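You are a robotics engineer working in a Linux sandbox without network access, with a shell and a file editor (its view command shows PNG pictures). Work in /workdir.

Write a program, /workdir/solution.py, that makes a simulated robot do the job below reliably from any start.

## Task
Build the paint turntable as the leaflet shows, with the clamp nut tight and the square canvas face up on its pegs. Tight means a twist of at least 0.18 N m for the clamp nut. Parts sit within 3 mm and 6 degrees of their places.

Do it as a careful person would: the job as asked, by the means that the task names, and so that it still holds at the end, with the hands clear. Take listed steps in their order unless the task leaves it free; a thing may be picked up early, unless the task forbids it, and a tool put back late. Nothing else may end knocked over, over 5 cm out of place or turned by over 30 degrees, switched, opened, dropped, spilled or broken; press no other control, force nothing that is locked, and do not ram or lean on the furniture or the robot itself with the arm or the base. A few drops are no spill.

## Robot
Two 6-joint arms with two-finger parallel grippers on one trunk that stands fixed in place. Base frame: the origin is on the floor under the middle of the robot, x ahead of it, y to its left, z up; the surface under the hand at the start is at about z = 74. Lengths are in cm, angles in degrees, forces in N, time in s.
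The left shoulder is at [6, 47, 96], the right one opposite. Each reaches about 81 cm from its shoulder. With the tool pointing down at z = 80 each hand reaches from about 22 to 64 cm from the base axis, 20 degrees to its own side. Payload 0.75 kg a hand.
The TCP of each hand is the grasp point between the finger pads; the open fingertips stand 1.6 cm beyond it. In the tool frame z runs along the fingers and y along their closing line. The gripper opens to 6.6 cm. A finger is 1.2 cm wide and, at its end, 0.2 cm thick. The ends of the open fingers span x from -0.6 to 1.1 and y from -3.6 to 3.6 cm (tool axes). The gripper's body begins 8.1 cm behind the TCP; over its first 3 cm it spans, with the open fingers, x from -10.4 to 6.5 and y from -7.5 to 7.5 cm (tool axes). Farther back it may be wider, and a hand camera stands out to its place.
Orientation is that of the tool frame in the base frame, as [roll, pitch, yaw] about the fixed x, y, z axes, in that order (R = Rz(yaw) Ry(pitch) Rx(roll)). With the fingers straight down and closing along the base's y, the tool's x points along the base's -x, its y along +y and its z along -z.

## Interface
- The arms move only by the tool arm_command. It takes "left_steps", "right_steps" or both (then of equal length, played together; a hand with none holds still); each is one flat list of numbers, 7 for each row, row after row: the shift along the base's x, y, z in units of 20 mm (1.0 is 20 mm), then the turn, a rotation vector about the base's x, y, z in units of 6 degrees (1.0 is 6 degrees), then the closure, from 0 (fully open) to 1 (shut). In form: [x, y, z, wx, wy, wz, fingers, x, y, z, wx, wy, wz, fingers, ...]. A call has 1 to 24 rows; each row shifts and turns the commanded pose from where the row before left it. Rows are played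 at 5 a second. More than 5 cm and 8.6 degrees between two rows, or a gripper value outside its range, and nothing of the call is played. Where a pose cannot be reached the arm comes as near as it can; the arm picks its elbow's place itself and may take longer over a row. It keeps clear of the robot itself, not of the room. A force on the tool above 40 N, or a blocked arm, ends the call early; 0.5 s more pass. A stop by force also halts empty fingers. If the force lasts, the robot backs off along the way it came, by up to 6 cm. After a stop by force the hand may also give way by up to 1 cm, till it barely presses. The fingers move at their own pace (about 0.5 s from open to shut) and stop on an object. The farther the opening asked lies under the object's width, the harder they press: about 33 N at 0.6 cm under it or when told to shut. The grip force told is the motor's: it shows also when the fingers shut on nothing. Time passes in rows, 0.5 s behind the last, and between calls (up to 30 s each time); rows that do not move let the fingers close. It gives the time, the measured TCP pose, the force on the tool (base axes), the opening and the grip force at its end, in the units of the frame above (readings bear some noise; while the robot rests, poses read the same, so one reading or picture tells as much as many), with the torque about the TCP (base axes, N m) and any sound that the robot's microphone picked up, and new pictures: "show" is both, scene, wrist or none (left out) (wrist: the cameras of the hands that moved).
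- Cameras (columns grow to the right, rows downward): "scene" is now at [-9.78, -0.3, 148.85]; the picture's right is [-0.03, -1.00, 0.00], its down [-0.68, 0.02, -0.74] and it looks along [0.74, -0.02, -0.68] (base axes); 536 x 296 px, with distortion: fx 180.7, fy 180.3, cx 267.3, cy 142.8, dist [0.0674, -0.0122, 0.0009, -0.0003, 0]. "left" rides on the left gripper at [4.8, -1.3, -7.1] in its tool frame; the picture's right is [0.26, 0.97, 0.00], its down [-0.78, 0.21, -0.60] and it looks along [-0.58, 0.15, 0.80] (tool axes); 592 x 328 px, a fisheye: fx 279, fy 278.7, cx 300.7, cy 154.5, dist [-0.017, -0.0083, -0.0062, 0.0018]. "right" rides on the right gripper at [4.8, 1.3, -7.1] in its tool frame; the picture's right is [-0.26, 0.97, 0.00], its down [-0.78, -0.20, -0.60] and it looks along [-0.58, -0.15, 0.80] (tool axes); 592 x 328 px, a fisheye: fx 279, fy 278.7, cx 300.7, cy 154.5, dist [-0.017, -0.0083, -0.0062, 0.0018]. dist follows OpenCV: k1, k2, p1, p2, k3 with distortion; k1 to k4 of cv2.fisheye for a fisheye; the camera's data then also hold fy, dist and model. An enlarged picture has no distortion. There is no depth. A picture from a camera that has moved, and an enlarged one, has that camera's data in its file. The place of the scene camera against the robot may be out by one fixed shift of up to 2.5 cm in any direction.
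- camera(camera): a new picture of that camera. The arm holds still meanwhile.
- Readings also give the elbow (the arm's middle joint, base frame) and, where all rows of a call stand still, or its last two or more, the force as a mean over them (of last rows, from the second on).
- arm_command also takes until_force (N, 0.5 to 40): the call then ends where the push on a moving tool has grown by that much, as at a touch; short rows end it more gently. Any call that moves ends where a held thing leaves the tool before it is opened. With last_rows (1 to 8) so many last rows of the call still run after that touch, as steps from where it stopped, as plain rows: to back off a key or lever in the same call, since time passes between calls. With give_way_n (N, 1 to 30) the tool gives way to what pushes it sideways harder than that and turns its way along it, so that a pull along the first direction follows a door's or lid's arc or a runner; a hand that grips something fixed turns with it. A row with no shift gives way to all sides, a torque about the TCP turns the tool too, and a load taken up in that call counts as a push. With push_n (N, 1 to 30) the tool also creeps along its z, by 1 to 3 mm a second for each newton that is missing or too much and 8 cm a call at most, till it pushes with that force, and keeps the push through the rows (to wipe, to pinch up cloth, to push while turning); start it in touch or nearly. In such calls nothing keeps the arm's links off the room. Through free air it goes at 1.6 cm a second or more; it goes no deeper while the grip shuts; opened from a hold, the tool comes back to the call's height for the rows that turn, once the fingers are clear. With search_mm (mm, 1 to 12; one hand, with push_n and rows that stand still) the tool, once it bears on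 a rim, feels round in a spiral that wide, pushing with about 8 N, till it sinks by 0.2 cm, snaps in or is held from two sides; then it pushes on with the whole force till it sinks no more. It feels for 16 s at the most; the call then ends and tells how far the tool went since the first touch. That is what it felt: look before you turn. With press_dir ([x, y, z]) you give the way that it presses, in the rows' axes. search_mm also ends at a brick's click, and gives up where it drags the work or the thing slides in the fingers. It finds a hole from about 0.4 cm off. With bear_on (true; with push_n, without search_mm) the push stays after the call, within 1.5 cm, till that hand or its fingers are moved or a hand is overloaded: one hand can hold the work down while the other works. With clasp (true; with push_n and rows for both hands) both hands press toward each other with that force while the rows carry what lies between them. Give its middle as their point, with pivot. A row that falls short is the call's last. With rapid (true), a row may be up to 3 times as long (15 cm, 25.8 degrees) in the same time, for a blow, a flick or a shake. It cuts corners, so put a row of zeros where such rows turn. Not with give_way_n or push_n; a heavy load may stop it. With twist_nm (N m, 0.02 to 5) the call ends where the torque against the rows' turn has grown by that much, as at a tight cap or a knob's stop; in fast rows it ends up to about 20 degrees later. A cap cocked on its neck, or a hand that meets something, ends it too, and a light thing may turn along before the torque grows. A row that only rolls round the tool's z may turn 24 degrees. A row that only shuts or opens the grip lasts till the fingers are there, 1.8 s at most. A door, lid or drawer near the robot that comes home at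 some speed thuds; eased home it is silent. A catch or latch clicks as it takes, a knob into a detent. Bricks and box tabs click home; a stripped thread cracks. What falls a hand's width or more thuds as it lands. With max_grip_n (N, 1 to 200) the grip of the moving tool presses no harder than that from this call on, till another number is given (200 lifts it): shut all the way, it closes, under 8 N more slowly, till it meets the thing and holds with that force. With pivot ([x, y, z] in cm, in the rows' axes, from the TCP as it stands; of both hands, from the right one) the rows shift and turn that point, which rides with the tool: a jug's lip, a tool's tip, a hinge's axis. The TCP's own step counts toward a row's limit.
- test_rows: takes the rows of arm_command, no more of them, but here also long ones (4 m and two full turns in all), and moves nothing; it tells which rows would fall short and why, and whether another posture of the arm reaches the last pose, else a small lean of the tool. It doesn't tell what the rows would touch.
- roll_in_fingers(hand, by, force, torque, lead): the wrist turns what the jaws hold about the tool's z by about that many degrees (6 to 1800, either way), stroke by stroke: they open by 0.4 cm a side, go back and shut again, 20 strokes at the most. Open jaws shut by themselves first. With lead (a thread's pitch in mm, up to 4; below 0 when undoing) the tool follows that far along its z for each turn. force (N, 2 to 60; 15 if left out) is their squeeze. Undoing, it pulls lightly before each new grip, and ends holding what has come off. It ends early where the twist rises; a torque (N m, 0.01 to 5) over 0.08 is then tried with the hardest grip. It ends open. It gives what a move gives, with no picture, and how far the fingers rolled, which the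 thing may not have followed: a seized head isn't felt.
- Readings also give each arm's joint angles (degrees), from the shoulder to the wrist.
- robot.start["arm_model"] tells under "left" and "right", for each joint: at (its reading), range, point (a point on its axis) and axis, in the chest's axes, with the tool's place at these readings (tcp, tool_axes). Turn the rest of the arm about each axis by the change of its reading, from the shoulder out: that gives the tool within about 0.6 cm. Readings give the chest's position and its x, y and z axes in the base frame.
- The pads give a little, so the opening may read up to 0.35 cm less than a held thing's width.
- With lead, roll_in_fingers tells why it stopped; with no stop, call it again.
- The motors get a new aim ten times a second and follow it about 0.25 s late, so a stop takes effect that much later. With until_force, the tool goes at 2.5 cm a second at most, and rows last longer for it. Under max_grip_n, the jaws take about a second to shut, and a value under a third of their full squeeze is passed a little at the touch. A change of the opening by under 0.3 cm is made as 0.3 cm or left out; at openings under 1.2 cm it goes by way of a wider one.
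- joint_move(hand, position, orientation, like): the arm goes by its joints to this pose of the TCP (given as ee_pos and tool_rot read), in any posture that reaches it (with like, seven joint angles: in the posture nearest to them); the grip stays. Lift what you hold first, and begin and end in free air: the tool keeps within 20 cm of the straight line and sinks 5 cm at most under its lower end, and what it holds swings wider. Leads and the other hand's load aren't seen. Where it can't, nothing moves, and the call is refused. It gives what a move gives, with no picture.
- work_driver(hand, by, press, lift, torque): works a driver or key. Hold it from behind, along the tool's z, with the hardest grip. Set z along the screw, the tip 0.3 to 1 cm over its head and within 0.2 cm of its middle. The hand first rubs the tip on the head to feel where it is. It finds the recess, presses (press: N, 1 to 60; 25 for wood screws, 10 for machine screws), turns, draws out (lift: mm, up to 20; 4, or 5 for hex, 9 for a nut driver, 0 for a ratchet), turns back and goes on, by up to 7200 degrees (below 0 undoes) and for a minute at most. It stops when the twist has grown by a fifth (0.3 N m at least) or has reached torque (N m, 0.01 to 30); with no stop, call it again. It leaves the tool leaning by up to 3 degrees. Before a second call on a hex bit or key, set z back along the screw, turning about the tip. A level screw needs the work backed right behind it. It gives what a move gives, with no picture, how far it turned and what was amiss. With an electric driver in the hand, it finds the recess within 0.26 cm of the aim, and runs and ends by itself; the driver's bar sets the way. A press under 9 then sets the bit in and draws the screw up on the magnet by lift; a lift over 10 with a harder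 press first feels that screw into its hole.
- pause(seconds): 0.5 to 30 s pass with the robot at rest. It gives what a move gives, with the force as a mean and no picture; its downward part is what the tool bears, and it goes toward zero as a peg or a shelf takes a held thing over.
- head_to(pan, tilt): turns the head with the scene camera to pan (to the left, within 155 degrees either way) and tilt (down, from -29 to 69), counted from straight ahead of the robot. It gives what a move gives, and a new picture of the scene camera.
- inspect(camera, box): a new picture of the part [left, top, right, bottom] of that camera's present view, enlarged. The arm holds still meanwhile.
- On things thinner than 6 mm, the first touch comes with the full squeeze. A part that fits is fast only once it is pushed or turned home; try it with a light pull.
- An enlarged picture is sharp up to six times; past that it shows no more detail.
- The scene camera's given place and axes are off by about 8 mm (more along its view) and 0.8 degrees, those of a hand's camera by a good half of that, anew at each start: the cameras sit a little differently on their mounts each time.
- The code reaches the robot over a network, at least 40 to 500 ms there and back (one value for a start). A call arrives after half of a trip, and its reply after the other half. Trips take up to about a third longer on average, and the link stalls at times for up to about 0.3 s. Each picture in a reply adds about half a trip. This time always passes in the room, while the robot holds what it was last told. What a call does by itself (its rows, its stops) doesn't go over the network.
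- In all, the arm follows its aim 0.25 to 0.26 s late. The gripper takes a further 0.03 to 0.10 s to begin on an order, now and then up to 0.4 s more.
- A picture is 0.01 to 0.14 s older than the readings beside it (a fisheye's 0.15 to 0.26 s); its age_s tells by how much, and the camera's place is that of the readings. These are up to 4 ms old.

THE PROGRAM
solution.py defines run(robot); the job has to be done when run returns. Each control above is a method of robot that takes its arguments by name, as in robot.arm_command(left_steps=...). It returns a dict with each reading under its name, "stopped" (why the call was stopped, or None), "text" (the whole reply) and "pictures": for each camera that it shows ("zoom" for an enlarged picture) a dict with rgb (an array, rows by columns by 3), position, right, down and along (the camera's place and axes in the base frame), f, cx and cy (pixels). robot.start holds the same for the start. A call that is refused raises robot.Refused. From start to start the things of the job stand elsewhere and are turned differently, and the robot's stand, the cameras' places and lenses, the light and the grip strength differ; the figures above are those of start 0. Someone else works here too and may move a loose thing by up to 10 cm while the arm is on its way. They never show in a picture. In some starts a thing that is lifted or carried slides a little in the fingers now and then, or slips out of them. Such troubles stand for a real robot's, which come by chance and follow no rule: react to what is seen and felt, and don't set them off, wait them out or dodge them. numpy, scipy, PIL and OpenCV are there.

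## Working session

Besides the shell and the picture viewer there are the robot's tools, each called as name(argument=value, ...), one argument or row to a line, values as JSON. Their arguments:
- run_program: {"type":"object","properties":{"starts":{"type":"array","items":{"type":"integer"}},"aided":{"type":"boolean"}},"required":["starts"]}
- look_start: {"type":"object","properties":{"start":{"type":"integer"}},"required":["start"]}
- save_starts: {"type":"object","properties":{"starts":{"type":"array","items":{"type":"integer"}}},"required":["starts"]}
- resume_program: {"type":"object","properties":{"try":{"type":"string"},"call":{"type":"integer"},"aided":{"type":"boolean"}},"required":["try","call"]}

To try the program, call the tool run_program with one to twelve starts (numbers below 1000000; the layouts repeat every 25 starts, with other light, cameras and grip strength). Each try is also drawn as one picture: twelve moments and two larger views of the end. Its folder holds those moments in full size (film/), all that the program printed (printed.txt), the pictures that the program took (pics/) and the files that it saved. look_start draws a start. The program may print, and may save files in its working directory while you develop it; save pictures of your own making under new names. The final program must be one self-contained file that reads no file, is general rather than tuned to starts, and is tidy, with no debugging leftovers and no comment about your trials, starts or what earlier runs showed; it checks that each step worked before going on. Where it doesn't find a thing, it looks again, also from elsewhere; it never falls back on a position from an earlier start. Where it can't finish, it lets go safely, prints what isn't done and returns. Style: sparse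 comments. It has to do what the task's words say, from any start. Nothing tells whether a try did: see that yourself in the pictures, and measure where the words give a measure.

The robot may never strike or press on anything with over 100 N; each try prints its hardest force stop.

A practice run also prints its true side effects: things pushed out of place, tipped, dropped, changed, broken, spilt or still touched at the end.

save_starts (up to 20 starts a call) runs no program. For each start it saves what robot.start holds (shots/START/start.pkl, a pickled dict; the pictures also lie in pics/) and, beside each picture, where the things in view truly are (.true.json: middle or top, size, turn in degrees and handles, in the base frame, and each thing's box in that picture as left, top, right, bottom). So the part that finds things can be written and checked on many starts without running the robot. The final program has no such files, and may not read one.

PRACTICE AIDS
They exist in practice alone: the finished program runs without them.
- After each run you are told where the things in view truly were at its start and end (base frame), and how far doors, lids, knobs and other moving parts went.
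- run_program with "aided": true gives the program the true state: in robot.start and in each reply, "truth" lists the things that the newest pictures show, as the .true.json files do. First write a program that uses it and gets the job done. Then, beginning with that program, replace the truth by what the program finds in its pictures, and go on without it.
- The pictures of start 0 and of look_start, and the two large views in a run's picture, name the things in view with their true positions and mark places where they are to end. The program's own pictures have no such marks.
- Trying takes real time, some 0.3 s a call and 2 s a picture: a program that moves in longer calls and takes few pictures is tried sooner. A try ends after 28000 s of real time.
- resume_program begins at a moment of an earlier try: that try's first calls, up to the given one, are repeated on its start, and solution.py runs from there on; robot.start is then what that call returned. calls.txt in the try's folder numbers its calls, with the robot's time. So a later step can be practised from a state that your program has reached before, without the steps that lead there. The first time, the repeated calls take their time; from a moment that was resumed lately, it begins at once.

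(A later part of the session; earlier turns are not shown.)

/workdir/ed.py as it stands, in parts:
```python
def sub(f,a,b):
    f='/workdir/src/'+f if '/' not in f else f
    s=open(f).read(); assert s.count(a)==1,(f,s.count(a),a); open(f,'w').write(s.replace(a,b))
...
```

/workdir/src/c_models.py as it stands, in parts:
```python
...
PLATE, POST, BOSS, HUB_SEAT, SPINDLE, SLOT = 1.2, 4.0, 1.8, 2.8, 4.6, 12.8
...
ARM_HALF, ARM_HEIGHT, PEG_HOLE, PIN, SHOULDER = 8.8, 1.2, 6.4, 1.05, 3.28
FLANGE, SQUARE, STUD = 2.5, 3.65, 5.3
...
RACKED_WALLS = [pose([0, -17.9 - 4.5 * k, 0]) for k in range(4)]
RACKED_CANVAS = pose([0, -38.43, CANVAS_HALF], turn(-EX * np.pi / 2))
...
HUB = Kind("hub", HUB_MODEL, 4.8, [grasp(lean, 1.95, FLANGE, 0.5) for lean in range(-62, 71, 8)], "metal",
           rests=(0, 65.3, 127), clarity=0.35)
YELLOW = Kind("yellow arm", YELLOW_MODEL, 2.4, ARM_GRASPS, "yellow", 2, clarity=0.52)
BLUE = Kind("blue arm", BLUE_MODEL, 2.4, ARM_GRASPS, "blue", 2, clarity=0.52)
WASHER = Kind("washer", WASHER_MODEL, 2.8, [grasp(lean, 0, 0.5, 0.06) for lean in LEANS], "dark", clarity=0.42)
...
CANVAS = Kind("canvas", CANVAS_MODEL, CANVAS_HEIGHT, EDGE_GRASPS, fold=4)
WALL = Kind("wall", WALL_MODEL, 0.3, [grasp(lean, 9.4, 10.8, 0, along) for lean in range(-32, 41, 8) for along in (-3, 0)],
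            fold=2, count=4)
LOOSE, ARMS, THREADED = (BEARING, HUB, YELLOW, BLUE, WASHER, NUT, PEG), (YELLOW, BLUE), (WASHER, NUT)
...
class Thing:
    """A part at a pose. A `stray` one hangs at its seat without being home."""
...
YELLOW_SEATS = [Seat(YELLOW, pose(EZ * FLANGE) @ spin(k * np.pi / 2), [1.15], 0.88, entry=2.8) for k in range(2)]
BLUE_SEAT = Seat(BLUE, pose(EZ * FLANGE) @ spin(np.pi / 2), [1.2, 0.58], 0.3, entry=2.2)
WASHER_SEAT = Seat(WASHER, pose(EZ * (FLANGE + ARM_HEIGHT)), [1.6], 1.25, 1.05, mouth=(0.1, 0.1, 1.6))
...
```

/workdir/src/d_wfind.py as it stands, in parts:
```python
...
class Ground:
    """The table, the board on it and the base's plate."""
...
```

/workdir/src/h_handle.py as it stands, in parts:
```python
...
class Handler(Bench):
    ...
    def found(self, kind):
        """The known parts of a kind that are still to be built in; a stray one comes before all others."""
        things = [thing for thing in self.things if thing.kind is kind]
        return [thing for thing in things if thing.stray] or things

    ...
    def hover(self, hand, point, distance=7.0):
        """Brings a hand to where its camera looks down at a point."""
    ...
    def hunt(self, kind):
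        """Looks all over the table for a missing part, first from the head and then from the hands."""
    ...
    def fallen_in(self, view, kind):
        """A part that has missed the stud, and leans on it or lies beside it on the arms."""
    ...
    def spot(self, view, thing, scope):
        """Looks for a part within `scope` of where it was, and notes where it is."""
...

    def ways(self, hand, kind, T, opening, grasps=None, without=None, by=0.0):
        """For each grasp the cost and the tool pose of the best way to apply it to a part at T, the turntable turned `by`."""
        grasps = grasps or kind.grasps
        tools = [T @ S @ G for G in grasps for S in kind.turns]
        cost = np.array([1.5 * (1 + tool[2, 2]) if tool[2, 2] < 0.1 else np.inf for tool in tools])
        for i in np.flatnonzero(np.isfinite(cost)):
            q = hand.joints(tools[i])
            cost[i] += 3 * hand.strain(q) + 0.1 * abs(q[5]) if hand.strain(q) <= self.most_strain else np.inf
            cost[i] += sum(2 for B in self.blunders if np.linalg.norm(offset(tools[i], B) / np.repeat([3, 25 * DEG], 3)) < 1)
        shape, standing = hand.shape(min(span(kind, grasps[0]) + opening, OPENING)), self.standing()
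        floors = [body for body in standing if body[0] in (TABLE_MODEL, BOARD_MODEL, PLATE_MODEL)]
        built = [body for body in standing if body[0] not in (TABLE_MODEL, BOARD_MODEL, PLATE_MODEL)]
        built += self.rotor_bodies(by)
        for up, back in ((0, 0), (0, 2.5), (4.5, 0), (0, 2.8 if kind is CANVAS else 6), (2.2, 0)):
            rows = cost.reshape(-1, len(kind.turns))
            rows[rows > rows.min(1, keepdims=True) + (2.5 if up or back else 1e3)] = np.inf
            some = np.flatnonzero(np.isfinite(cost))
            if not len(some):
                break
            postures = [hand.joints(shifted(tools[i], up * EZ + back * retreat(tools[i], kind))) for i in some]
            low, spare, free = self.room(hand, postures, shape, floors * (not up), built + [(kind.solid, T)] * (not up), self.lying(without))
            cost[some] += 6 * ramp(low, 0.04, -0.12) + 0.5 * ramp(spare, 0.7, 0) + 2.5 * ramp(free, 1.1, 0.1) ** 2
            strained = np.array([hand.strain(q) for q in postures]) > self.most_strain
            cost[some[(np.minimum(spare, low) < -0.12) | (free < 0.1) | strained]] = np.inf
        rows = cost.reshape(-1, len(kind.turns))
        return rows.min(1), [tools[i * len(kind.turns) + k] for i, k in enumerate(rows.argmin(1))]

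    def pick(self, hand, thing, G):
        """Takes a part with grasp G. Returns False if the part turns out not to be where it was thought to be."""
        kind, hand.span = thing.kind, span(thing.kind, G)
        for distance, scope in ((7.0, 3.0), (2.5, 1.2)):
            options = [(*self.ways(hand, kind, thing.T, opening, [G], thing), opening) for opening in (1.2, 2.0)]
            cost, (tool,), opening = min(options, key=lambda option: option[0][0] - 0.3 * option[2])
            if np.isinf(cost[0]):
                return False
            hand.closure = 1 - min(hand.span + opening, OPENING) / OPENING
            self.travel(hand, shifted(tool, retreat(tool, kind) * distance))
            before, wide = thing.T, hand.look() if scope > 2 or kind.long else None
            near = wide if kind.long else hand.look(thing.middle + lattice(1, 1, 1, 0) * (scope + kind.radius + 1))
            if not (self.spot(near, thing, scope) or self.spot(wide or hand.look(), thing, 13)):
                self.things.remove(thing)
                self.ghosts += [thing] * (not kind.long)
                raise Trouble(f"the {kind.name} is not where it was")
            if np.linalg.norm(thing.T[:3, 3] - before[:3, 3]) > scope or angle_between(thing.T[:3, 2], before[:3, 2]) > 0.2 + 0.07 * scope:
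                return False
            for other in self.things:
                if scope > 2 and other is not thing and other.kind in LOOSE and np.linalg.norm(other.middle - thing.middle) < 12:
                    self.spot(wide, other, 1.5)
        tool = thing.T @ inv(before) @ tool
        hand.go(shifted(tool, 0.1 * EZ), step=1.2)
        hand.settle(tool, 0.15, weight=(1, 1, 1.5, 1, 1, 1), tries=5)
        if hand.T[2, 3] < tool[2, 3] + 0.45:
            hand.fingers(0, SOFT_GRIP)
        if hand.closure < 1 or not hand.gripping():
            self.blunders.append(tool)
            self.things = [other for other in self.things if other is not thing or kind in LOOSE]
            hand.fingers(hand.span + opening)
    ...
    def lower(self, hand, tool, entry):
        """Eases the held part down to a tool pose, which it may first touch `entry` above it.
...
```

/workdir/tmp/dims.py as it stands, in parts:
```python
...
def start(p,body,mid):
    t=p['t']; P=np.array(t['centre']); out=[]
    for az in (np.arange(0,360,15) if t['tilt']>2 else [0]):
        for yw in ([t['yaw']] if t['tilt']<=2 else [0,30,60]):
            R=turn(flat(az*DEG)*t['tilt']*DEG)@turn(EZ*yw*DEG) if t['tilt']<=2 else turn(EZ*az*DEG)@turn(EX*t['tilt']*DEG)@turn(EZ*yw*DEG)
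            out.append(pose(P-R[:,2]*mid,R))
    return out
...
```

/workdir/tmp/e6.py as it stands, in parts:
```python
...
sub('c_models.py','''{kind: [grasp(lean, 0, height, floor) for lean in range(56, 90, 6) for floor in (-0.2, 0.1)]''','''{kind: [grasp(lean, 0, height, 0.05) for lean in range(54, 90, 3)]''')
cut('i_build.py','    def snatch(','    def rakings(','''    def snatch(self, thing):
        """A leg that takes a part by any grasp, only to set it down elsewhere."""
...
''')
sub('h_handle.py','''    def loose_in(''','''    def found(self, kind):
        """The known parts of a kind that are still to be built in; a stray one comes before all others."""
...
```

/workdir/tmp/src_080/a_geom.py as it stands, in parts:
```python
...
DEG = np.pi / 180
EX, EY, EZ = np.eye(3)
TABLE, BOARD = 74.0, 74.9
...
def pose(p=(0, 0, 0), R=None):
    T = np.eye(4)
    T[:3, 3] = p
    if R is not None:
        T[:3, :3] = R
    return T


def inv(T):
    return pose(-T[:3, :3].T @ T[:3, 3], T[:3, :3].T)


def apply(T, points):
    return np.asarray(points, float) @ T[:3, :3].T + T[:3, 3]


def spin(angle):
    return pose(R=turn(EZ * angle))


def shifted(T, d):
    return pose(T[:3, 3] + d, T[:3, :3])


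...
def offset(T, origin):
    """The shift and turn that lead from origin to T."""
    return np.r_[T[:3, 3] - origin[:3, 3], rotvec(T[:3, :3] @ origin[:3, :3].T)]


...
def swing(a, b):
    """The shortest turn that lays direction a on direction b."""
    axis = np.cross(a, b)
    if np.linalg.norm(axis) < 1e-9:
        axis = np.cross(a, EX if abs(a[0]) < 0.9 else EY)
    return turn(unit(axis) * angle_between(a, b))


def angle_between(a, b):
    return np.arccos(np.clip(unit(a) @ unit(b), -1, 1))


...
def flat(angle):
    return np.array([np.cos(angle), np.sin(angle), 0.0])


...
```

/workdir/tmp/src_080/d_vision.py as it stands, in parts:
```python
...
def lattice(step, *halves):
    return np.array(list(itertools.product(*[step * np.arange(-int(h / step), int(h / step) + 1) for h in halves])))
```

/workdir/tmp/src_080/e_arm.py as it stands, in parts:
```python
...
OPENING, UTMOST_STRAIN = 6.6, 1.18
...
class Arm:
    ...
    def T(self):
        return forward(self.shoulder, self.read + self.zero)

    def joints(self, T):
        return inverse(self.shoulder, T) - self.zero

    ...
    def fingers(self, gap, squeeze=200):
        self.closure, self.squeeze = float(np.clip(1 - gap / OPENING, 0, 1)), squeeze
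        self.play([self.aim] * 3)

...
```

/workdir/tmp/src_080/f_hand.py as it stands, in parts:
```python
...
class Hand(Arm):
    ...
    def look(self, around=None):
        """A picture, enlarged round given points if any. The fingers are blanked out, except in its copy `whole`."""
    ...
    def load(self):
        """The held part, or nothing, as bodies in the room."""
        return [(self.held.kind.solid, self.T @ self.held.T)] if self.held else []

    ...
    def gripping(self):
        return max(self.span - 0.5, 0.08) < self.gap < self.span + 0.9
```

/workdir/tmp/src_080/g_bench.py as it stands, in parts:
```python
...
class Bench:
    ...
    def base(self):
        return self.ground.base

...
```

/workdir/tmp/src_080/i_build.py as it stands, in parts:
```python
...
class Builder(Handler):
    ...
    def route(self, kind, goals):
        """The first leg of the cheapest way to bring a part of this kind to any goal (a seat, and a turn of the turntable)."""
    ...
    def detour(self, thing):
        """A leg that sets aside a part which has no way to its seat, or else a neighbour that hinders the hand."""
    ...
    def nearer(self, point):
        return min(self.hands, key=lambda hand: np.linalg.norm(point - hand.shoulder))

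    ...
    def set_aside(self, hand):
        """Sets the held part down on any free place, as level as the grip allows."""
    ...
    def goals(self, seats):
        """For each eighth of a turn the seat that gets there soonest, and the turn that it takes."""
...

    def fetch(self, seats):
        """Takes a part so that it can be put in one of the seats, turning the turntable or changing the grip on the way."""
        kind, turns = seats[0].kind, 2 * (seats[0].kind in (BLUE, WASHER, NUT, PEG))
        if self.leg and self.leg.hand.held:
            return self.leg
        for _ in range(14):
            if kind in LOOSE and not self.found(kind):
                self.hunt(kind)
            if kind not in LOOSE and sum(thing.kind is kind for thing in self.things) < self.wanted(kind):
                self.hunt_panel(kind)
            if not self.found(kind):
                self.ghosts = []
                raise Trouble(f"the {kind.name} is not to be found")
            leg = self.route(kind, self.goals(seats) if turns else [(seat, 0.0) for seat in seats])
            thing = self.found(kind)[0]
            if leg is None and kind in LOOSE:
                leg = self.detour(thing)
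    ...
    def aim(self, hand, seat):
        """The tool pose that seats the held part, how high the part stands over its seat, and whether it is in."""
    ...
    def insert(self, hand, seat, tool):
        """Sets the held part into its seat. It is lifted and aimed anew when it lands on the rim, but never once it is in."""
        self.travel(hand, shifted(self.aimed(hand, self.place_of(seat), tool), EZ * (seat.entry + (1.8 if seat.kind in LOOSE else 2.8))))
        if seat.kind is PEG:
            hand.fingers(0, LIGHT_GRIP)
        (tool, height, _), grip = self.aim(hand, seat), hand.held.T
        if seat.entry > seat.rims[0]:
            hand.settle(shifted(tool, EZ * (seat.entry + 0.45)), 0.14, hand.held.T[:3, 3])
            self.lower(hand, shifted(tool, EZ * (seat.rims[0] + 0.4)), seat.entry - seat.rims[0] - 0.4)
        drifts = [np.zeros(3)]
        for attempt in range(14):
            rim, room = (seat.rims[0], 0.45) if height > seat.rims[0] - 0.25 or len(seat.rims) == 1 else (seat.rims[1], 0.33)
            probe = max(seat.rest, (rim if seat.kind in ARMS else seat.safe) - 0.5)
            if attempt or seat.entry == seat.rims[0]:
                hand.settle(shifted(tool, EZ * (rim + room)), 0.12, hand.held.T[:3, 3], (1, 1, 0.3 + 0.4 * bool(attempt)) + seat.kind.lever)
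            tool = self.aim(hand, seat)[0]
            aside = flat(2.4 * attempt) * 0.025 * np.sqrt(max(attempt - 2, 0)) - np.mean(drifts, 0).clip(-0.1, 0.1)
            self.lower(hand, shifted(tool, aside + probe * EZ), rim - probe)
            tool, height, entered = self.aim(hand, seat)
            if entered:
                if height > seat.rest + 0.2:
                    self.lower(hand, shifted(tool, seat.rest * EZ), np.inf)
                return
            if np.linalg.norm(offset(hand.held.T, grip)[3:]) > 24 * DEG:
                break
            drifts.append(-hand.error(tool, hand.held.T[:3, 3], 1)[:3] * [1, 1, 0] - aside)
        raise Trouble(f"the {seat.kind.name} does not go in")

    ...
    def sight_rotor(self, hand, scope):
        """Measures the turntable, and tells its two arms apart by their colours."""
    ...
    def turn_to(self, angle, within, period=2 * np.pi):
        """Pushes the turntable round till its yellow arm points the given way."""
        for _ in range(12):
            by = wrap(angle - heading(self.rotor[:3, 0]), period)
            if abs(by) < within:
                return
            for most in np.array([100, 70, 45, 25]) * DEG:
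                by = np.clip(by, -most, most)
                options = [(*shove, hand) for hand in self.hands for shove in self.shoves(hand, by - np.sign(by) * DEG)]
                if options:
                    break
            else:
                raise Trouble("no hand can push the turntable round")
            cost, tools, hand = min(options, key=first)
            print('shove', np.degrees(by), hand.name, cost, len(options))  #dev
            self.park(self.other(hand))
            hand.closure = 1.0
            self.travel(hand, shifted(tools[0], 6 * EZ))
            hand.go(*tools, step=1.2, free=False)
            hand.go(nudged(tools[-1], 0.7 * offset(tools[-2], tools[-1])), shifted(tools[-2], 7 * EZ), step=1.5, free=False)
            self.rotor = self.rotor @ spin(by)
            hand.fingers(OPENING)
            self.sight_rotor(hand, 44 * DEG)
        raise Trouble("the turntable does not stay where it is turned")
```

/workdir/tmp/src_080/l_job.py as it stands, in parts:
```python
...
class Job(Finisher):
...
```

View /workdir/tmp/m.png

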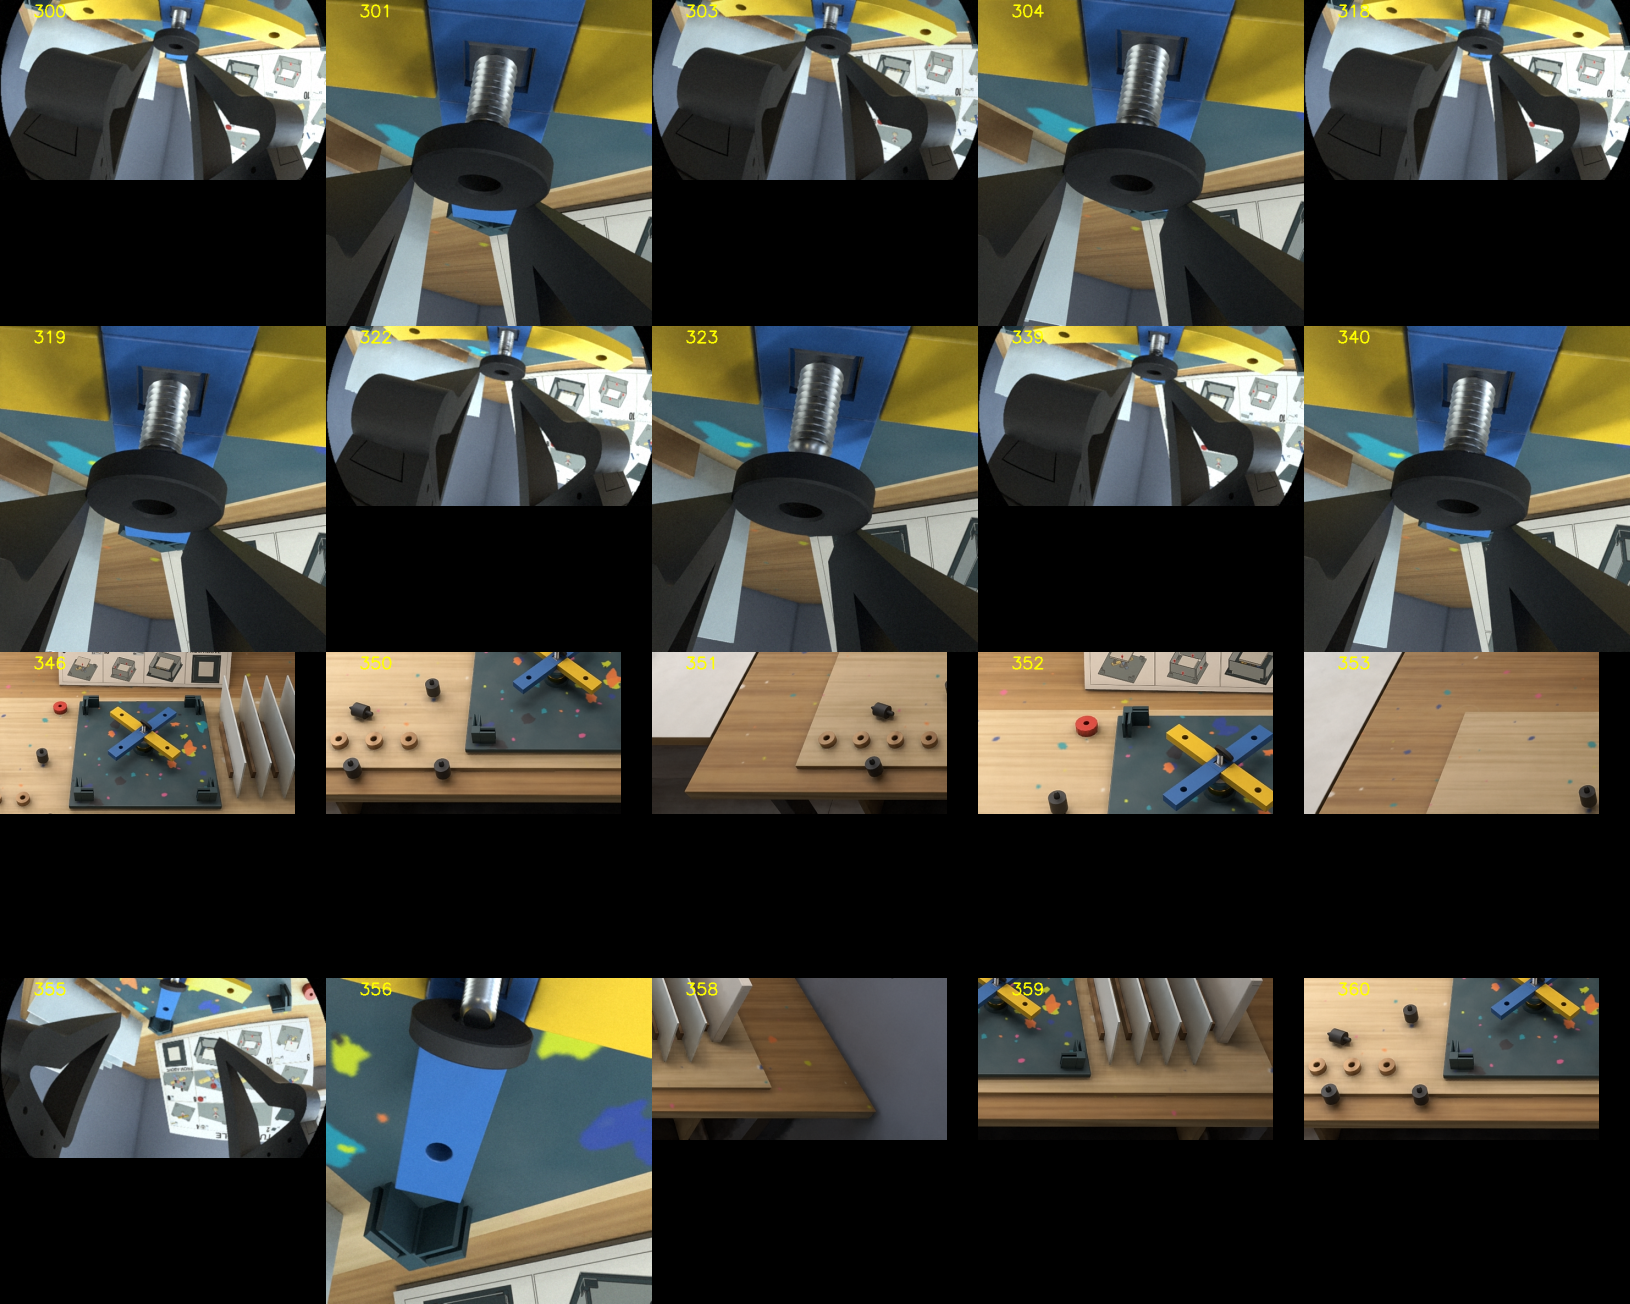

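```bash
cd /workdir && cat src/k_panels.py; cat tmp/endg.py
```

```text
# ---------------------------------------------------------------- canvas and walls

CANVAS_LEVEL, CREEP = FLANGE + ARM_HEIGHT - PIN + SHOULDER, 0.23


def canvas_seat(side, tilt):
    """The canvas on its pegs, hinged up about the two that lie across from the given side."""
    hinge = spin((side + 0.5) * QUARTER) @ pose([-5.65, 0, CANVAS_LEVEL])
    return Seat(CANVAS, hinge @ pose(R=about_y(-tilt)) @ pose([5.65, 0, 0]), [1.1], 0.5, 0.2)


def wall_seat(side, tilt=0.0):
    """A wall in its slots, or standing in their mouths with its top leaning inward."""
    if not tilt:
        return Seat(WALL, spin(side * QUARTER) @ pose([0, SLOT, PLATE]), [2.8], 2.2, 0.2, turning=False)
    leaning = spin(side * QUARTER) @ pose([0, SLOT, POST - 0.22], turn(EX * tilt))
    return Seat(WALL, leaning, [0.3], -1, -0.05, turning=False, mouth=(0.22, 0.3, 0.45))


CANVAS_SEAT = canvas_seat(0, 0.0)


class Finisher(Fitter):

    def sight_built(self, views, seat, highest):
        """A part as it lies at its seat in pictures from afar."""
        kind, place = seat.kind, self.place_of(seat)
        screen = Group([body for body in self.fixed_bodies() + self.rotor_bodies() + self.lying()
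                        if body[0] is not kind.solid or np.linalg.norm(body[1][:3, 3] - place[:3, 3]) > 1])
        pitched = [place @ pose(R=about_y(a * DEG)) for a in ((0, -3, 3, -6, 6) if kind is WALL else (0,))]
        starts = [place] + search(views[0], kind.solid, pitched, lattice(0.15, 0, 0, highest / 2) + EZ * highest / 2, 2, 3, screen)
        slack = {WALL: (0.15, 0.04, 0.001), CANVAS: (0.3, 0.3, 0.05), PEG: (0.15, 0.15, 0.05)}[kind]
        sigma = play(place, place, [*slack[:2], 0.6, 0.04, 0.05, slack[2]])
        fit = max((Fit(views, kind.solid, T, sigma, (5, 3), place, screen) for T in starts), key=lambda f: f.score)
        self.last_view, self.last_wide = views[0], views[-1]  #dev
        return Thing(kind, fit.T, fit.score, True)

    def canvas_miss(self):
        """The shift and turn by which the canvas misses its place, or None if it is not there."""
        canvas = self.sight_built(self.witnesses(), CANVAS_SEAT, 1.2)
        return offset(canvas.T, self.place_of(CANVAS_SEAT)) if canvas.score > 0.4 else None

    def canvas_lies(self):
        """Whether the canvas lies right. One that lies askew on its pegs is noted, to be taken again."""
        self.things = [thing for thing in self.things if not thing.stray]
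        miss = self.canvas_miss()
        if miss is None:
            return False
        if np.hypot(*miss[:2]) < 0.27 and np.hypot(*miss[3:5]) < 2.5 * DEG:
            self.on_rotor.append(Thing(CANVAS, CANVAS_SEAT.T))
            return True
        self.things.append(Thing(CANVAS, shifted(self.place_of(self.leg.seat), miss[:3]), stray=True))
        return False

    def lay_canvas(self):
        """Lays the canvas on its pegs. It shifts as the fingers open, so they take it again till it lies in the middle."""
        if self.leg and not self.leg.hand.held and self.canvas_lies():
            return
        self.rotor = pose(EZ * HUB_SEAT) @ spin(heading(self.rotor[:3, 0]))
        leg = self.fetch([canvas_seat(side, 9 * DEG) for side in range(4)])
        hand, seat, bias = leg.hand, leg.seat, np.zeros(3)
        self.insert(hand, seat, leg.tool)
        for tries_left in range(5, -1, -1):
            held, goal = hand.held, shifted(self.place_of(seat), bias + seat.rest * EZ)
            hand.settle(self.aimed(hand, goal), 0.07, held.T[:3, 3], (1, 1, 0.7) + CANVAS.lever, 4, False)
            hand.held = None
            for gap in (2.6, 3.8, 5.2, OPENING):
                hand.fingers(gap)
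            above = hand.T
            hand.go(shifted(above, -0.4 * EZ))
            miss = self.canvas_miss()
            if miss is None or np.hypot(*miss[:2]) < 0.16 and np.hypot(*miss[3:5]) < 2 * DEG or not tries_left:
                break
            bias = np.clip(bias - 0.8 * miss[:3] * [1, 1, 0], -0.3, 0.3)
            hand.go(above, free=False)
            hand.fingers(0, SOFT_GRIP)
            hand.fingers(0)
            hand.held = held
            self.aim(hand, seat)
        hand.held = held
        self.let_go(hand, OPENING)
        self.things.append(Thing(CANVAS, self.place_of(CANVAS_SEAT), stray=True))
        self.park(hand)
        if not self.canvas_lies():
            raise Trouble("the canvas does not lie right on its pegs")

    def canvas_creep(self):
        """How far off the middle the canvas lies on its pegs."""
        view, place = self.witness(), self.place_of(CANVAS_SEAT)
        sigma = play(place, place, [0.3, 0.3, 0.01, 0.001, 0.001, 0.05])
        fit = Fit([view], CANVAS.solid, place, sigma, (5, 3), place, Group(self.fixed_bodies()))
        print('creep', fit.T[:3, 3] - place[:3, 3], '%.2f' % fit.score, truth_of(self, 'square canvas'))  #dev
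        if fit.score < 0.35:
            raise Trouble("the canvas is not to be seen on its pegs")
        return fit.T[:3, 3] - place[:3, 3]

    def ease_canvas(self, miss):
        """Pushes the canvas toward the middle with shut fingers, from the left or the right."""
        place = self.place_of(CANVAS_SEAT)
        hand = self.left if miss[1] > 0 else self.right
        out = max(np.vstack([place[:3, :2].T, -place[:3, :2].T]), key=lambda way: way[1] * hand.side)
        edge = apply(place, EZ * (CANVAS_HEIGHT - 0.7)) + out * (CANVAS_HALF + miss @ out)
        for lean in range(0, 50, 3):
            R = tool_axes(heading(edge - hand.shoulder), lean * DEG)
            tools = [pose(edge + out * gap - R @ FINGERTIP, R) for gap in np.arange(1.3, -0.3, -0.11)]
            joints = [hand.joints(T) for T in (shifted(tools[0], 6 * EZ), tools[0], tools[-1])]
            if max(map(hand.strain, joints)) < 0.9 and self.room(hand, joints, hand.shape(0.0), self.standing())[0].min() > 0.1:
                break
        else:
            return
        self.park(self.other(hand))
        hand.fingers(0)
        self.travel(hand, shifted(tools[0], 6 * EZ))
        hand.go(tools[0], step=1.5)
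        for tool in tools:
            if self.canvas_creep() @ out < 0.07:
                break
            hand.settle(tool, 0.07, FINGERTIP, (1, 1, 0.4, 1, 1, 1), 2, False)
        hand.go(shifted(hand.T, 0.7 * out), shifted(tools[0], 6 * EZ), step=1.5)
        self.park(hand)

    def centre_canvas(self):
        self.park(self.right)
        miss = self.canvas_creep()
        if np.linalg.norm(miss) > CREEP and abs(miss[1]) > CREEP / 2.5:
            self.ease_canvas(miss)
            miss = self.canvas_creep()
        if np.linalg.norm(miss) > 0.28:
            raise Trouble("the canvas stays off the middle")

    def right_wall(self, hand, side):
        """Opens the fingers to a fork and pushes a leaning wall upright, so that it slides down its slots."""
        foot, gap = self.base @ wall_seat(side, 1e-6).T, 1.8
        wall = hand.T @ hand.held.T
        tilt, inward = angle_between(wall[:3, 2], foot[:3, 2]), -np.sign(hand.T[:3, 1] @ foot[:3, 1])
        tip = FINGERTIP + EY * inward * gap / 2
        axis, start = foot[:3, 0], apply(hand.T, FINGERTIP + EY * inward * 0.15)
        for extra in (0, 0.25, 0.5, 0.75, 1.0):
            way = []
            for angle in np.linspace(0, tilt, 9):
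                R = turn(axis * angle * extra) @ hand.T[:3, :3]
                way.append(pose(foot[:3, 3] + turn(-axis * angle) @ (start - foot[:3, 3]) - R @ tip, R))
            if hand.strain(hand.joints(way[-1])) < 0.8:
                break
        print('righting', np.degrees(tilt), extra, hand.strain(hand.joints(way[-1])))  #dev
        hand.held = None
        hand.fingers(gap)
        hand.go(*way, step=1.0, free=False)
        hand.go(shifted(hand.T, retreat(hand.T) * 4.5), step=1.5, free=False)

    def wall_stands(self, side):
        """Whether a wall is down in its slots. One that hangs in them is noted, to be taken again."""
        seat, self.things = wall_seat(side), [thing for thing in self.things if not thing.stray]
        views = self.witnesses()
        wall = self.sight_built(views, seat, 3.0)
        if wall.score < 0.5:
            wall = self.sight_built(views[:1], seat, 3.0)
            if wall.score < 0.75:
                return False
        if (apply(inv(self.place_of(seat)) @ wall.T, WALL.feet)[:, 2] < 0.45).all():
            self.on_base.append(Thing(WALL, seat.T))
            return True
        self.things.append(wall)
        return False

    def stand_wall(self, side):
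        if self.leg and not self.leg.hand.held and self.wall_stands(side):
            return
        leg = self.fetch([wall_seat(side, tilt * DEG) for tilt in (0, 10, 15, 20, 25, 30)])
        self.insert(leg.hand, leg.seat, leg.tool)
        self.right_wall(leg.hand, side) if leg.seat.T[2, 2] < 0.999 else self.let_go(leg.hand)
        if not self.wall_stands(side):
            raise Trouble("the wall does not stand in its slots")


from dev import *
import time,io,contextlib
class R: start=pickle.load(open(sorted(glob.glob('shots/*/start.pkl'))[0],'rb'))
def bench(bx,by):
    b=Job(R); b.ground=Ground(pose([bx,by,BOARD])); b.anchor=b.base; b.leaflet=b.base@pose([26,0,TABLE-BOARD])
    b.things=[Thing(WALL,b.base@T) for T in RACKED_WALLS]+[Thing(CANVAS,b.base@RACKED_CANVAS)]
    b.on_rotor=[Thing(HUB,pose()),Thing(YELLOW,YELLOW_SEATS[0].T),Thing(BLUE,BLUE_SEAT.T),Thing(NUT,NUT_SEAT.T)]
    return b
def lying(b,m,head):
    Rm=swing(EZ,flat(head*DEG)); return Thing(PEG,b.ground.dropped(PEG,pose(np.r_[m,76]-Rm@PEG.middle,Rm)))
for gs in END_GRASPS:
    for G in gs:
        p=apply(G,PAD); on=p[np.abs(p[:,0])<0.15]; print(np.round(G[:3,2],2),'contact z %.2f..%.2f'%(on[:,2].min(),on[:,2].max()),'tip past axis',apply(G,[[-0.3,0,1.7],[0.7,0,1.7]])[:,0])
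b=bench(50.8,-4)
for m,head in [((36.1,23.4),113),((36.1,23.4),-67)]+[(np.array([38.3,25])+2.42*flat(a*DEG)[:2],a+s) for a in (0,45,135,180,200) for s in (90,-90)]+[((50,11.65),0),((50,11.65),180),((35.15,-2),90),((35.15,2),-90)]:
    t=lying(b,m,head); b.things=b.things[:5]+[t]; t0=time.time()
    with contextlib.redirect_stdout(io.StringIO()):
        r=b.route(PEG,b.goals(PEG_SEATS)); leg=r or b.detour(t)
    if leg:
        c,(tool,)=b.ways(leg.hand,PEG,t.T,1.2,[leg.G],t); c2=b.ways(leg.hand,PEG,t.T,2.0,[leg.G],t)[0]
        print(np.round(m,1),head,'route' if r else 'detour',leg.hand.name,span(PEG,leg.G),'z %.1f'%apply(leg.G,[0.2,0,1.1])[2],c,c2,tool[:3,2],'%.1fs'%(time.time()-t0))
        if span(PEG,leg.G)<1:
            h=leg.hand; h.held=Thing(PEG,inv(leg.G)); h.gap=0.6; h.read=h.joints(shifted(tool,4.5*EZ)); b.things=b.things[:5]
            b.put_down=lambda hand,T,tool: print('   put',apply(T,PEG.middle),T[:3,2],tool[:3,2],file=sys.stderr)
            with contextlib.redirect_stdout(io.StringIO()): b.set_aside(h)
            h.held=None
    else: print(np.round(m,1),head,'NONE')
```

```bash
cd /workdir && cat ed.py | head -20; python - <<'EOF'
from ed import *
sub('f_hand.py','''        return max(self.span - 0.5, 0.08) < self.gap < self.span + 0.9
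''','''        give = 1.0 if self.held and self.held.kind is WASHER else 0.5
        return max(self.span - give, 0.08) < self.gap < self.span + 0.9
''')
sub('i_build.py','''            if entered:
                if height > seat.rest + 0.2:
                    self.lower(hand, shifted(tool, seat.rest * EZ), np.inf)
                return
''','''            if entered and height > seat.rest + 0.2:
                self.lower(hand, shifted(tool, seat.rest * EZ), np.inf)
                if seat.kind is WASHER and height > seat.safe:
                    tool, height, entered = self.aim(hand, seat)
                    entered = height < seat.safe + 0.1 or entered and attempt > 1
            if entered:
                return
''')
sub('i_build.py','''    def fetch(self, seats):
''','''    def hunt_on_rotor(self, kind):
        """Looks for a washer or nut that has missed the stud."""
        deck = apply(self.base @ self.rotor, EZ * (FLANGE + ARM_HEIGHT))
        hand = self.nearer(deck)
        self.hover(hand, deck)
        self.sight_rotor(hand, 20 * DEG)
        thing = self.fallen_in(hand.look(deck + EZ + lattice(2.5, 2.5, 2.5, 0)), kind)
        self.things += [thing] * bool(thing.score > 0.38)

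    def fetch(self, seats):
''')
sub('i_build.py','''            if kind in LOOSE and not self.found(kind):
                self.hunt(kind)
''','''            if kind in THREADED and not self.found(kind):
                self.hunt_on_rotor(kind)
            if kind in LOOSE and not self.found(kind):
                self.hunt(kind)
''')
sub('i_build.py','''            self.rotor = self.rotor @ spin(by)
            hand.fingers(OPENING)
            self.sight_rotor(hand, 44 * DEG)
''','''            before, self.rotor = self.base @ self.rotor, self.rotor @ spin(by)
            hand.fingers(OPENING)
            self.sight_rotor(hand, 44 * DEG)
            for thing in self.things:
                if thing.stray:
                    thing.T = self.base @ self.rotor @ inv(before) @ thing.T
''')
EOF
cat > tmp/leanw.py <<'EOF'
from dev import *
import time,io,contextlib
class R: start=pickle.load(open(sorted(glob.glob('shots/*/start.pkl'))[0],'rb'))
def bench(bx,by):
    b=Job(R); b.ground=Ground(pose([bx,by,BOARD])); b.anchor=b.base; b.leaflet=b.base@pose([26,0,TABLE-BOARD])
    b.things=[Thing(WALL,b.base@T) for T in RACKED_WALLS]+[Thing(CANVAS,b.base@RACKED_CANVAS)]
    b.on_rotor=[Thing(HUB,pose()),Thing(YELLOW,YELLOW_SEATS[0].T),Thing(BLUE,BLUE_SEAT.T)]
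    b.rotor=pose(EZ*HUB_SEAT)@spin(12*DEG)
    return b
for bx,by in ((45.8,-9),(55.8,-4)):
  b=bench(bx,by); deck=apply(b.base@b.rotor,EZ*(FLANGE+ARM_HEIGHT))
  for a in range(0,360,45):
    tilt=65*DEG; T=pose(deck+EZ*1.4*np.sin(tilt)+0.35*flat(a*DEG),swing(EZ,np.cos(tilt)*EZ+np.sin(tilt)*flat(a*DEG)))
    t=Thing(WASHER,T,0.6,True); b.things=b.things[:5]+[t]; t0=time.time()
    with contextlib.redirect_stdout(io.StringIO()):
        r=b.route(WASHER,b.goals([WASHER_SEAT])); leg=r or b.detour(t)
    if leg:
        c,(tool,)=b.ways(leg.hand,WASHER,t.T,1.2,[leg.G],t); c2=b.ways(leg.hand,WASHER,t.T,2.0,[leg.G],t)[0]
        print(bx,a,'route' if r else 'detour',leg.hand.name,bool(leg.seat),leg.by,'lean %.0f'%np.degrees(angle_between(leg.G[:3,2],-EZ)),c,c2,tool[:3,2],tool[:3,1],'%.1fs'%(time.time()-t0))
        if not r:
            h=leg.hand; h.held=Thing(WASHER,inv(leg.G)); h.gap=2.4; h.read=h.joints(shifted(tool,4.5*EZ)); b.things=b.things[:5]
            b.put_down=lambda hand,T,tool: print('   put',apply(T,WASHER.middle),T[:3,2],tool[:3,2],file=sys.stderr)
            try:
                with contextlib.redirect_stdout(io.StringIO()): b.set_aside(h)
            except Trouble as e: print('   ',e)
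            h.held=None
    else: print(bx,a,'NONE')
EOF
python - < tmp/leanw.py 2>&1
```

```text
def sub(f,a,b):
    f='/workdir/src/'+f if '/' not in f else f
    s=open(f).read(); assert s.count(a)==1,(f,s.count(a),a); open(f,'w').write(s.replace(a,b))
def cut(f,a,b,new):
    """replace from marker a up to (not incl.) marker b (None: to the end)"""
    f='/workdir/src/'+f
    s=open(f).read(); i=s.index(a); j=len(s) if b is None else s.index(b,i+1); open(f,'w').write(s[:i]+new+s[j:])
   put [35.3  -3.42 76.81] [0.   0.34 0.94] [ 0.66  0.5  -0.56]
   put [45.3   1.63 77.05] [0.   0.53 0.85] [ 0.25  0.69 -0.68]
   put [45.3   1.5  76.35] [0. 0. 1.] [ 0.86  0.23 -0.45]
45.8 0 route right True 0.0 lean 50 [1.19] [1.32] [-0.3   0.38 -0.87] [-0.21  0.87  0.45] 0.8s
45.8 45 detour right False 0.0 lean 69 [0.08] [0.01] [ 0.05  0.05 -1.  ] [-0.71  0.71 -0.  ] 0.3s
45.8 90 route right True 0.0 lean 50 [1.1] [1.1] [ 0.38 -0.3  -0.87] [-0.87  0.21 -0.45] 0.9s
45.8 135 route right True 0.0 lean 34 [0.54] [0.61] [ 0.47 -0.27 -0.84] [-0.76 -0.61 -0.23] 0.9s
45.8 180 route right True 0.0 lean 18 [0.66] [0.6] [ 0.73 -0.   -0.68] [-0. -1.  0.] 1.1s
45.8 225 route right True 0.0 lean 34 [2.16] [inf] [ 0.19  0.58 -0.79] [ 0.46 -0.76 -0.45] 0.8s
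45.8 270 route right True 0.0 lean 30 [0.5] [0.42] [ 0.    0.57 -0.82] [-1.  0. -0.] 0.7s
45.8 315 route right True 0.0 lean 34 [0.54] [0.61] [-0.27  0.47 -0.84] [0.61 0.76 0.23] 0.7s
55.8 0 detour right False 0.0 lean 78 [2.18] [inf] [ 0.17  0.49 -0.86] [-0.21  0.87  0.45] 0.1s
55.8 45 NONE
55.8 90 route left False 0.0 lean 26 [2.98] [2.87] [ 0.22 -0.65 -0.72] [-0.87  0.21 -0.45] 2.4s
55.8 135 route right True 0.0 lean 50 [2.16] [2.21] [ 0.48  0.06 -0.87] [-0.76 -0.46 -0.45] 0.4s
55.8 180 route right True 0.0 lean 34 [0.82] [0.69] [ 0.52  0.14 -0.84] [-0.11 -0.97 -0.23] 0.5s
55.8 225 route right True 0.0 lean 30 [0.89] [0.91] [ 0.32  0.5  -0.8 ] [-0.61  0.76  0.23] 0.3s
55.8 270 route right True 0.0 lean 34 [0.99] [0.98] [ 0.28  0.55 -0.79] [0.87 0.21 0.45] 0.3s
55.8 315 detour right False 0.0 lean 63 [1.67] [1.72] [ 0.25  0.38 -0.89] [0.46 0.76 0.45] 0.2s
```

```bash
cd /workdir && python - <<'EOF'
from ed import *
sub('i_build.py','''            if kind in THREADED and not self.found(kind):
                self.hunt_on_rotor(kind)
            if kind in LOOSE and not self.found(kind):
                self.hunt(kind)
''','''            if kind in LOOSE and not self.found(kind):
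                self.hunt(kind)
            if kind in THREADED and not self.found(kind):
                self.hunt_on_rotor(kind)
''')
sub('h_handle.py','''    def ways(self, hand, kind, T, opening, grasps=None, without=None, by=0.0):
        """For each grasp the cost and the tool pose of the best way to apply it to a part at T, the turntable turned `by`."""
''','''    def ways(self, hand, kind, T, opening, grasps=None, without=None, by=0.0, steady=False):
        """For each grasp the cost and the tool pose of the best way to apply it to a part at T, the turntable turned `by`.

        A `steady` hand would rather stay turned as it is.
        """
''')
sub('h_handle.py','''            cost[i] += sum(2 for B in self.blunders''','''            cost[i] += steady * np.linalg.norm(offset(tools[i], hand.T)[3:])
            cost[i] += sum(2 for B in self.blunders''')
sub('h_handle.py','''        for distance, scope in ((7.0, 3.0), (2.5, 1.2)):
            options = [(*self.ways(hand, kind, thing.T, opening, [G], thing), opening) for opening in (1.2, 2.0)]
''','''        for distance, scope in ((7.0, 3.0), (2.5, 1.2), (2.5, 1.2)):
            options = [(*self.ways(hand, kind, thing.T, opening, [G], thing, steady=scope < 2), opening) for opening in (1.2, 2.0)]
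''')
sub('h_handle.py','''            if np.linalg.norm(thing.T[:3, 3] - before[:3, 3]) > scope or angle_between(thing.T[:3, 2], before[:3, 2]) > 0.2 + 0.07 * scope:
                return False
            for other in self.things:
                if scope > 2 and other is not thing and other.kind in LOOSE and np.linalg.norm(other.middle - thing.middle) < 12:
                    self.spot(wide, other, 1.5)
''','''            shift, tilt = np.linalg.norm(thing.T[:3, 3] - before[:3, 3]), angle_between(thing.T[:3, 2], before[:3, 2])
            if shift > 3 or tilt > 0.41 + 0.3 * (scope < 2):
                return False
            if scope < 2 and shift < scope and tilt < 0.28:
                break
            for other in self.things:
                if scope > 2 and other is not thing and other.kind in LOOSE and np.linalg.norm(other.middle - thing.middle) < 12:
                    self.spot(wide, other, 1.5)
        else:
            return False
''')
EOF
for f in runs/07[5-8]*/log.txt; do echo "$(echo $f | cut -d/ -f2) $(grep -E '^creep' $f | tail -1 | cut -c1-130) | $(grep -E 'sight_built.* canvas' $f | head -3 | sed -E 's/.* canvas +//' | cut -c1-20 | tr '\n' ' ')"; done; sed -n 1,60p tmp/can.py | head -30
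```

```text
075_start27  | [ 0.   -0.01 -0.08 - [-0.03 -0.01 -0.05 - [-0.04 -0.04 -0.05 - 
075_start31  | [ 0.1  -0.05 -0.13   [ 0.06 -0.06 -0.06 - [ 0.04 -0.06 -0.04 - 
075_start33  | [-0.02 -0.07 -0.13   [-0.05 -0.07 -0.08 - [-0.05 -0.15 -0.09 - 
075_start35  | 
075_start57  | [-0.05 -0.01 -0.1    [-0.05 -0.02 -0.06 - [-0.05 -0.1  -0.08 - 
075_start61  | 
076_start30  | [ 0.04 -0.11 -0.11   [ 0.01 -0.12 -0.03 - [-0.03 -0.09 -0.02 - 
076_start37  | [-0.03 -0.12 -0.05   [-0.02 -0.13 -0.03 - [-0.01 -0.19 -0.06 - 
076_start43  | [ 0.14 -0.17 -0.13   [-0.02  0.03 -0.11   [-0.06  0.02 -0.02 - 
076_start53  | 
076_start60  | [ 0.16  0.05 -0.16   [ 0.09 -0.12 -0.15   [ 0.06 -0.09 -0.06 - 
076_start86  | [ 0.21 -0.08 -0.26   [-0.07  0.   -0.19   [-0.11 -0.02  0.01 - 
077_start25  | [ 0.01 -0.09 -0.1    [-0.01 -0.1  -0.02 - [-0.04 -0.11 -0.03 - 
077_start26  | [ 0.12 -0.08 -0.04   [ 0.13 -0.09 -0.03 - [-0.02 -0.09  0.06 - 
077_start34  | [ 0.04 -0.02 -0.13   [-0.   -0.03 -0.05 - [-0.02 -0.02 -0.03 - 
077_start39  | [-0.03 -0.13 -0.07   [-0.02 -0.13 -0.04   [-0.02 -0.12 -0.03 - 
077_start55  | [ 0.03 -0.04 -0.11   [ 0.01 -0.02 -0.03 - [-0.02  0.01  0.   - 
077_start78  | [ 0.11 -0.18 -0.13   [-0.04  0.12 -0.1    [-0.04  0.11 -0.07 - 
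078_start51 creep [ 0.08 -0.03 -0.  ] 0.98 [([45.9, -9.1, 84.4], -179.0, 0)] | [ 0.11 -0.1  -0.12   [ 0.08 -0.11 -0.03 - [ 0.19 -0.05 -0.09 - 
078_start52 creep [ 0.07 -0.01 -0.  ] 0.97 [([55.8, -4.1, 84.4], 178.0, 0)] | [ 0.02 -0.14 -0.01 - [ 0.01 -0.14  0.01 - [ 0.04 -0.01  0.   - 
078_start62 creep [-0.   -0.01 -0.  ] 0.97 [([50.8, -4.1, 84.4], -180.0, 0)] | [-0.01 -0.01 -0.07   [-0.   -0.02 -0.04 - [-0.   -0.02 -0.04 - 
078_start65 creep [-0.02 -0.09 -0.  ] 0.98 [([45.8, -9.1, 84.4], 178.0, 0)] | [-0.   -0.04 -0.07   [-0.01 -0.05 -0.02 - [-0.18 -0.06  0.08 - 
078_start67 creep [-0.19 -0.03 -0.  ] 0.95 [([45.6, -9.1, 84.4], -179.0, 0)] | [-0.08 -0.04 -0.14   [-0.18 -0.04 -0.01 - [-0.18 -0.04 -0.02 - 
078_start85 creep [-0.14  0.04 -0.  ] 0.85 [([45.7, -14.0, 84.4], -180.0, 0)] | [-0.05 -0.03 -0.1    [-0.05 -0.01 -0.06 - [-0.08  0.02 -0.03 - 
import sys,time; sys.path.insert(0,'/workdir'); sys.path.insert(0,'/workdir/tmp')
from obst import *
PP=[(s,p) for s in (3,7) for p in pickle.load(open(f'runs/009_start{s}/data.pkl','rb'))['pics'] if p['tag']=='canvas']
def can(x): return Solid([Block((-7.6,-7.6,0),(7.6,7.6,x[1]))],[square(x[0],0)[::2]],0.2)
obs=[]
for s,p in PP:
    v=View(p['pic']); T0=pose([40.8 if s==3 else 45.8,-4-37.6-0.85,82.5],turn(-EX*np.pi/2)); eye=v.T[:3,3]
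    poses=[pose(eye)@pose(R=turn(w))@pose(-eye)@T0 for w in lattice(3*DEG,6.1*DEG,6.1*DEG,6.1*DEG)[::2]]
    best=None
    for inner in (4.8,5.2,5.6):
        b=can([inner,1.7]); c=search(v,b,poses,lattice(0.5,1.6,1.6,1.1),4,4)
        F=max((Fit([v],b,T,[2,2,2,.1,.1,.1],(12,6)) for T in c),key=lambda f:f.score)
        if best is None or F.score>best[0]: best=F.score,inner,F.T
    print(s,best[:2]); obs.append([[v],best[2]])
x=tune(can,[5.2,1.7],obs,[2,2,2,.1,.1,.1],5,(10,4),[.4,.1])
ims=[draw(o[0][0],can(x),o[1]) for o in obs[:3]]
def rg(x): return Solid([Round(0,x[0],x[1])],[circle(EZ*x[0],x[2],.1)],.1)
obs=[]
for s in (3,7,11,16,19,1):
    V,B,tr=load(s); o=[]
    for k in range(4):
        b=rg([1,1.25,.45]); c=search(V[2],b,[B@pose([-13.2,21+5*k,0])],lattice(.1,1,1,0),1,1)
        F=Fit(V[2:3],b,c[0],[1,1,.01,.001,.001,.001],(3,)); o.append(offset(F.T,B)[:2]); obs.append([[V[2]],F.T])
    print(s,*o)
x=tune(rg,[1,1.25,.45],obs,[1,1,.01,.001,.001,.001],3,(3,3))
mont(ims,'tmp/m.png',3,0.8)
```

```bash
cd /workdir && python - <<'EOF'
from ed import *
sub('k_panels.py',"hand, seat, bias = leg.hand, leg.seat, np.zeros(3)","hand, seat, bias = leg.hand, leg.seat, 0.06 * EY")
EOF
sed -n '/def pick/,/def lift/p' src/h_handle.py; du -sh runs/07[0-8]* | sort -h | tail -3; du -sh runs/078_start51/* | sort -h | tail -5; du -sh tmp shots
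```

```text
    def pick(self, hand, thing, G):
        """Takes a part with grasp G. Returns False if the part turns out not to be where it was thought to be."""
        kind, hand.span = thing.kind, span(thing.kind, G)
        for distance, scope in ((7.0, 3.0), (2.5, 1.2), (2.5, 1.2)):
            options = [(*self.ways(hand, kind, thing.T, opening, [G], thing, steady=scope < 2), opening) for opening in (1.2, 2.0)]
            cost, (tool,), opening = min(options, key=lambda option: option[0][0] - 0.3 * option[2])
            if np.isinf(cost[0]):
                return False
            hand.closure = 1 - min(hand.span + opening, OPENING) / OPENING
            self.travel(hand, shifted(tool, retreat(tool, kind) * distance))
            before, wide = thing.T, hand.look() if scope > 2 or kind.long else None
            near = wide if kind.long else hand.look(thing.middle + lattice(1, 1, 1, 0) * (scope + kind.radius + 1))
            if not (self.spot(near, thing, scope) or self.spot(wide or hand.look(), thing, 13)):
                self.things.remove(thing)
                self.ghosts += [thing] * (not kind.long)
                raise Trouble(f"the {kind.name} is not where it was")
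            shift, tilt = np.linalg.norm(thing.T[:3, 3] - before[:3, 3]), angle_between(thing.T[:3, 2], before[:3, 2])
            if shift > 3 or tilt > 0.41 + 0.3 * (scope < 2):
                return False
            if scope < 2 and shift < scope and tilt < 0.28:
                break
            for other in self.things:
                if scope > 2 and other is not thing and other.kind in LOOSE and np.linalg.norm(other.middle - thing.middle) < 12:
                    self.spot(wide, other, 1.5)
        else:
            return False
        tool = thing.T @ inv(before) @ tool
        hand.go(shifted(tool, 0.1 * EZ), step=1.2)
        hand.settle(tool, 0.15, weight=(1, 1, 1.5, 1, 1, 1), tries=5)
        if hand.T[2, 3] < tool[2, 3] + 0.45:
            hand.fingers(0, SOFT_GRIP)
        if hand.closure < 1 or not hand.gripping():
            self.blunders.append(tool)
            self.things = [other for other in self.things if other is not thing or kind in LOOSE]
            hand.fingers(hand.span + opening)
            hand.go(shifted(hand.T, retreat(tool, kind) * 6), step=1.5)
            raise Trouble(f"the fingers missed the {kind.name}")
        hand.fingers(0)
        self.things.remove(thing)
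        hand.held = Thing(kind, inv(G))
        self.lift(hand, 4.5)
        self.check_load(hand, [self.load_view(hand)], askew=30 * DEG * hand.crooked())
        return True

    def lift(self, hand, by):
430M	runs/076_start43
530M	runs/070_start2
582M	runs/070_start6
8.4M	runs/078_start51/state_s6.pkl
8.4M	runs/078_start51/state_s7.pkl
8.4M	runs/078_start51/state_s8.pkl
8.4M	runs/078_start51/state_s9.pkl
92M	runs/078_start51/pics
752M	tmp
48M	shots
```

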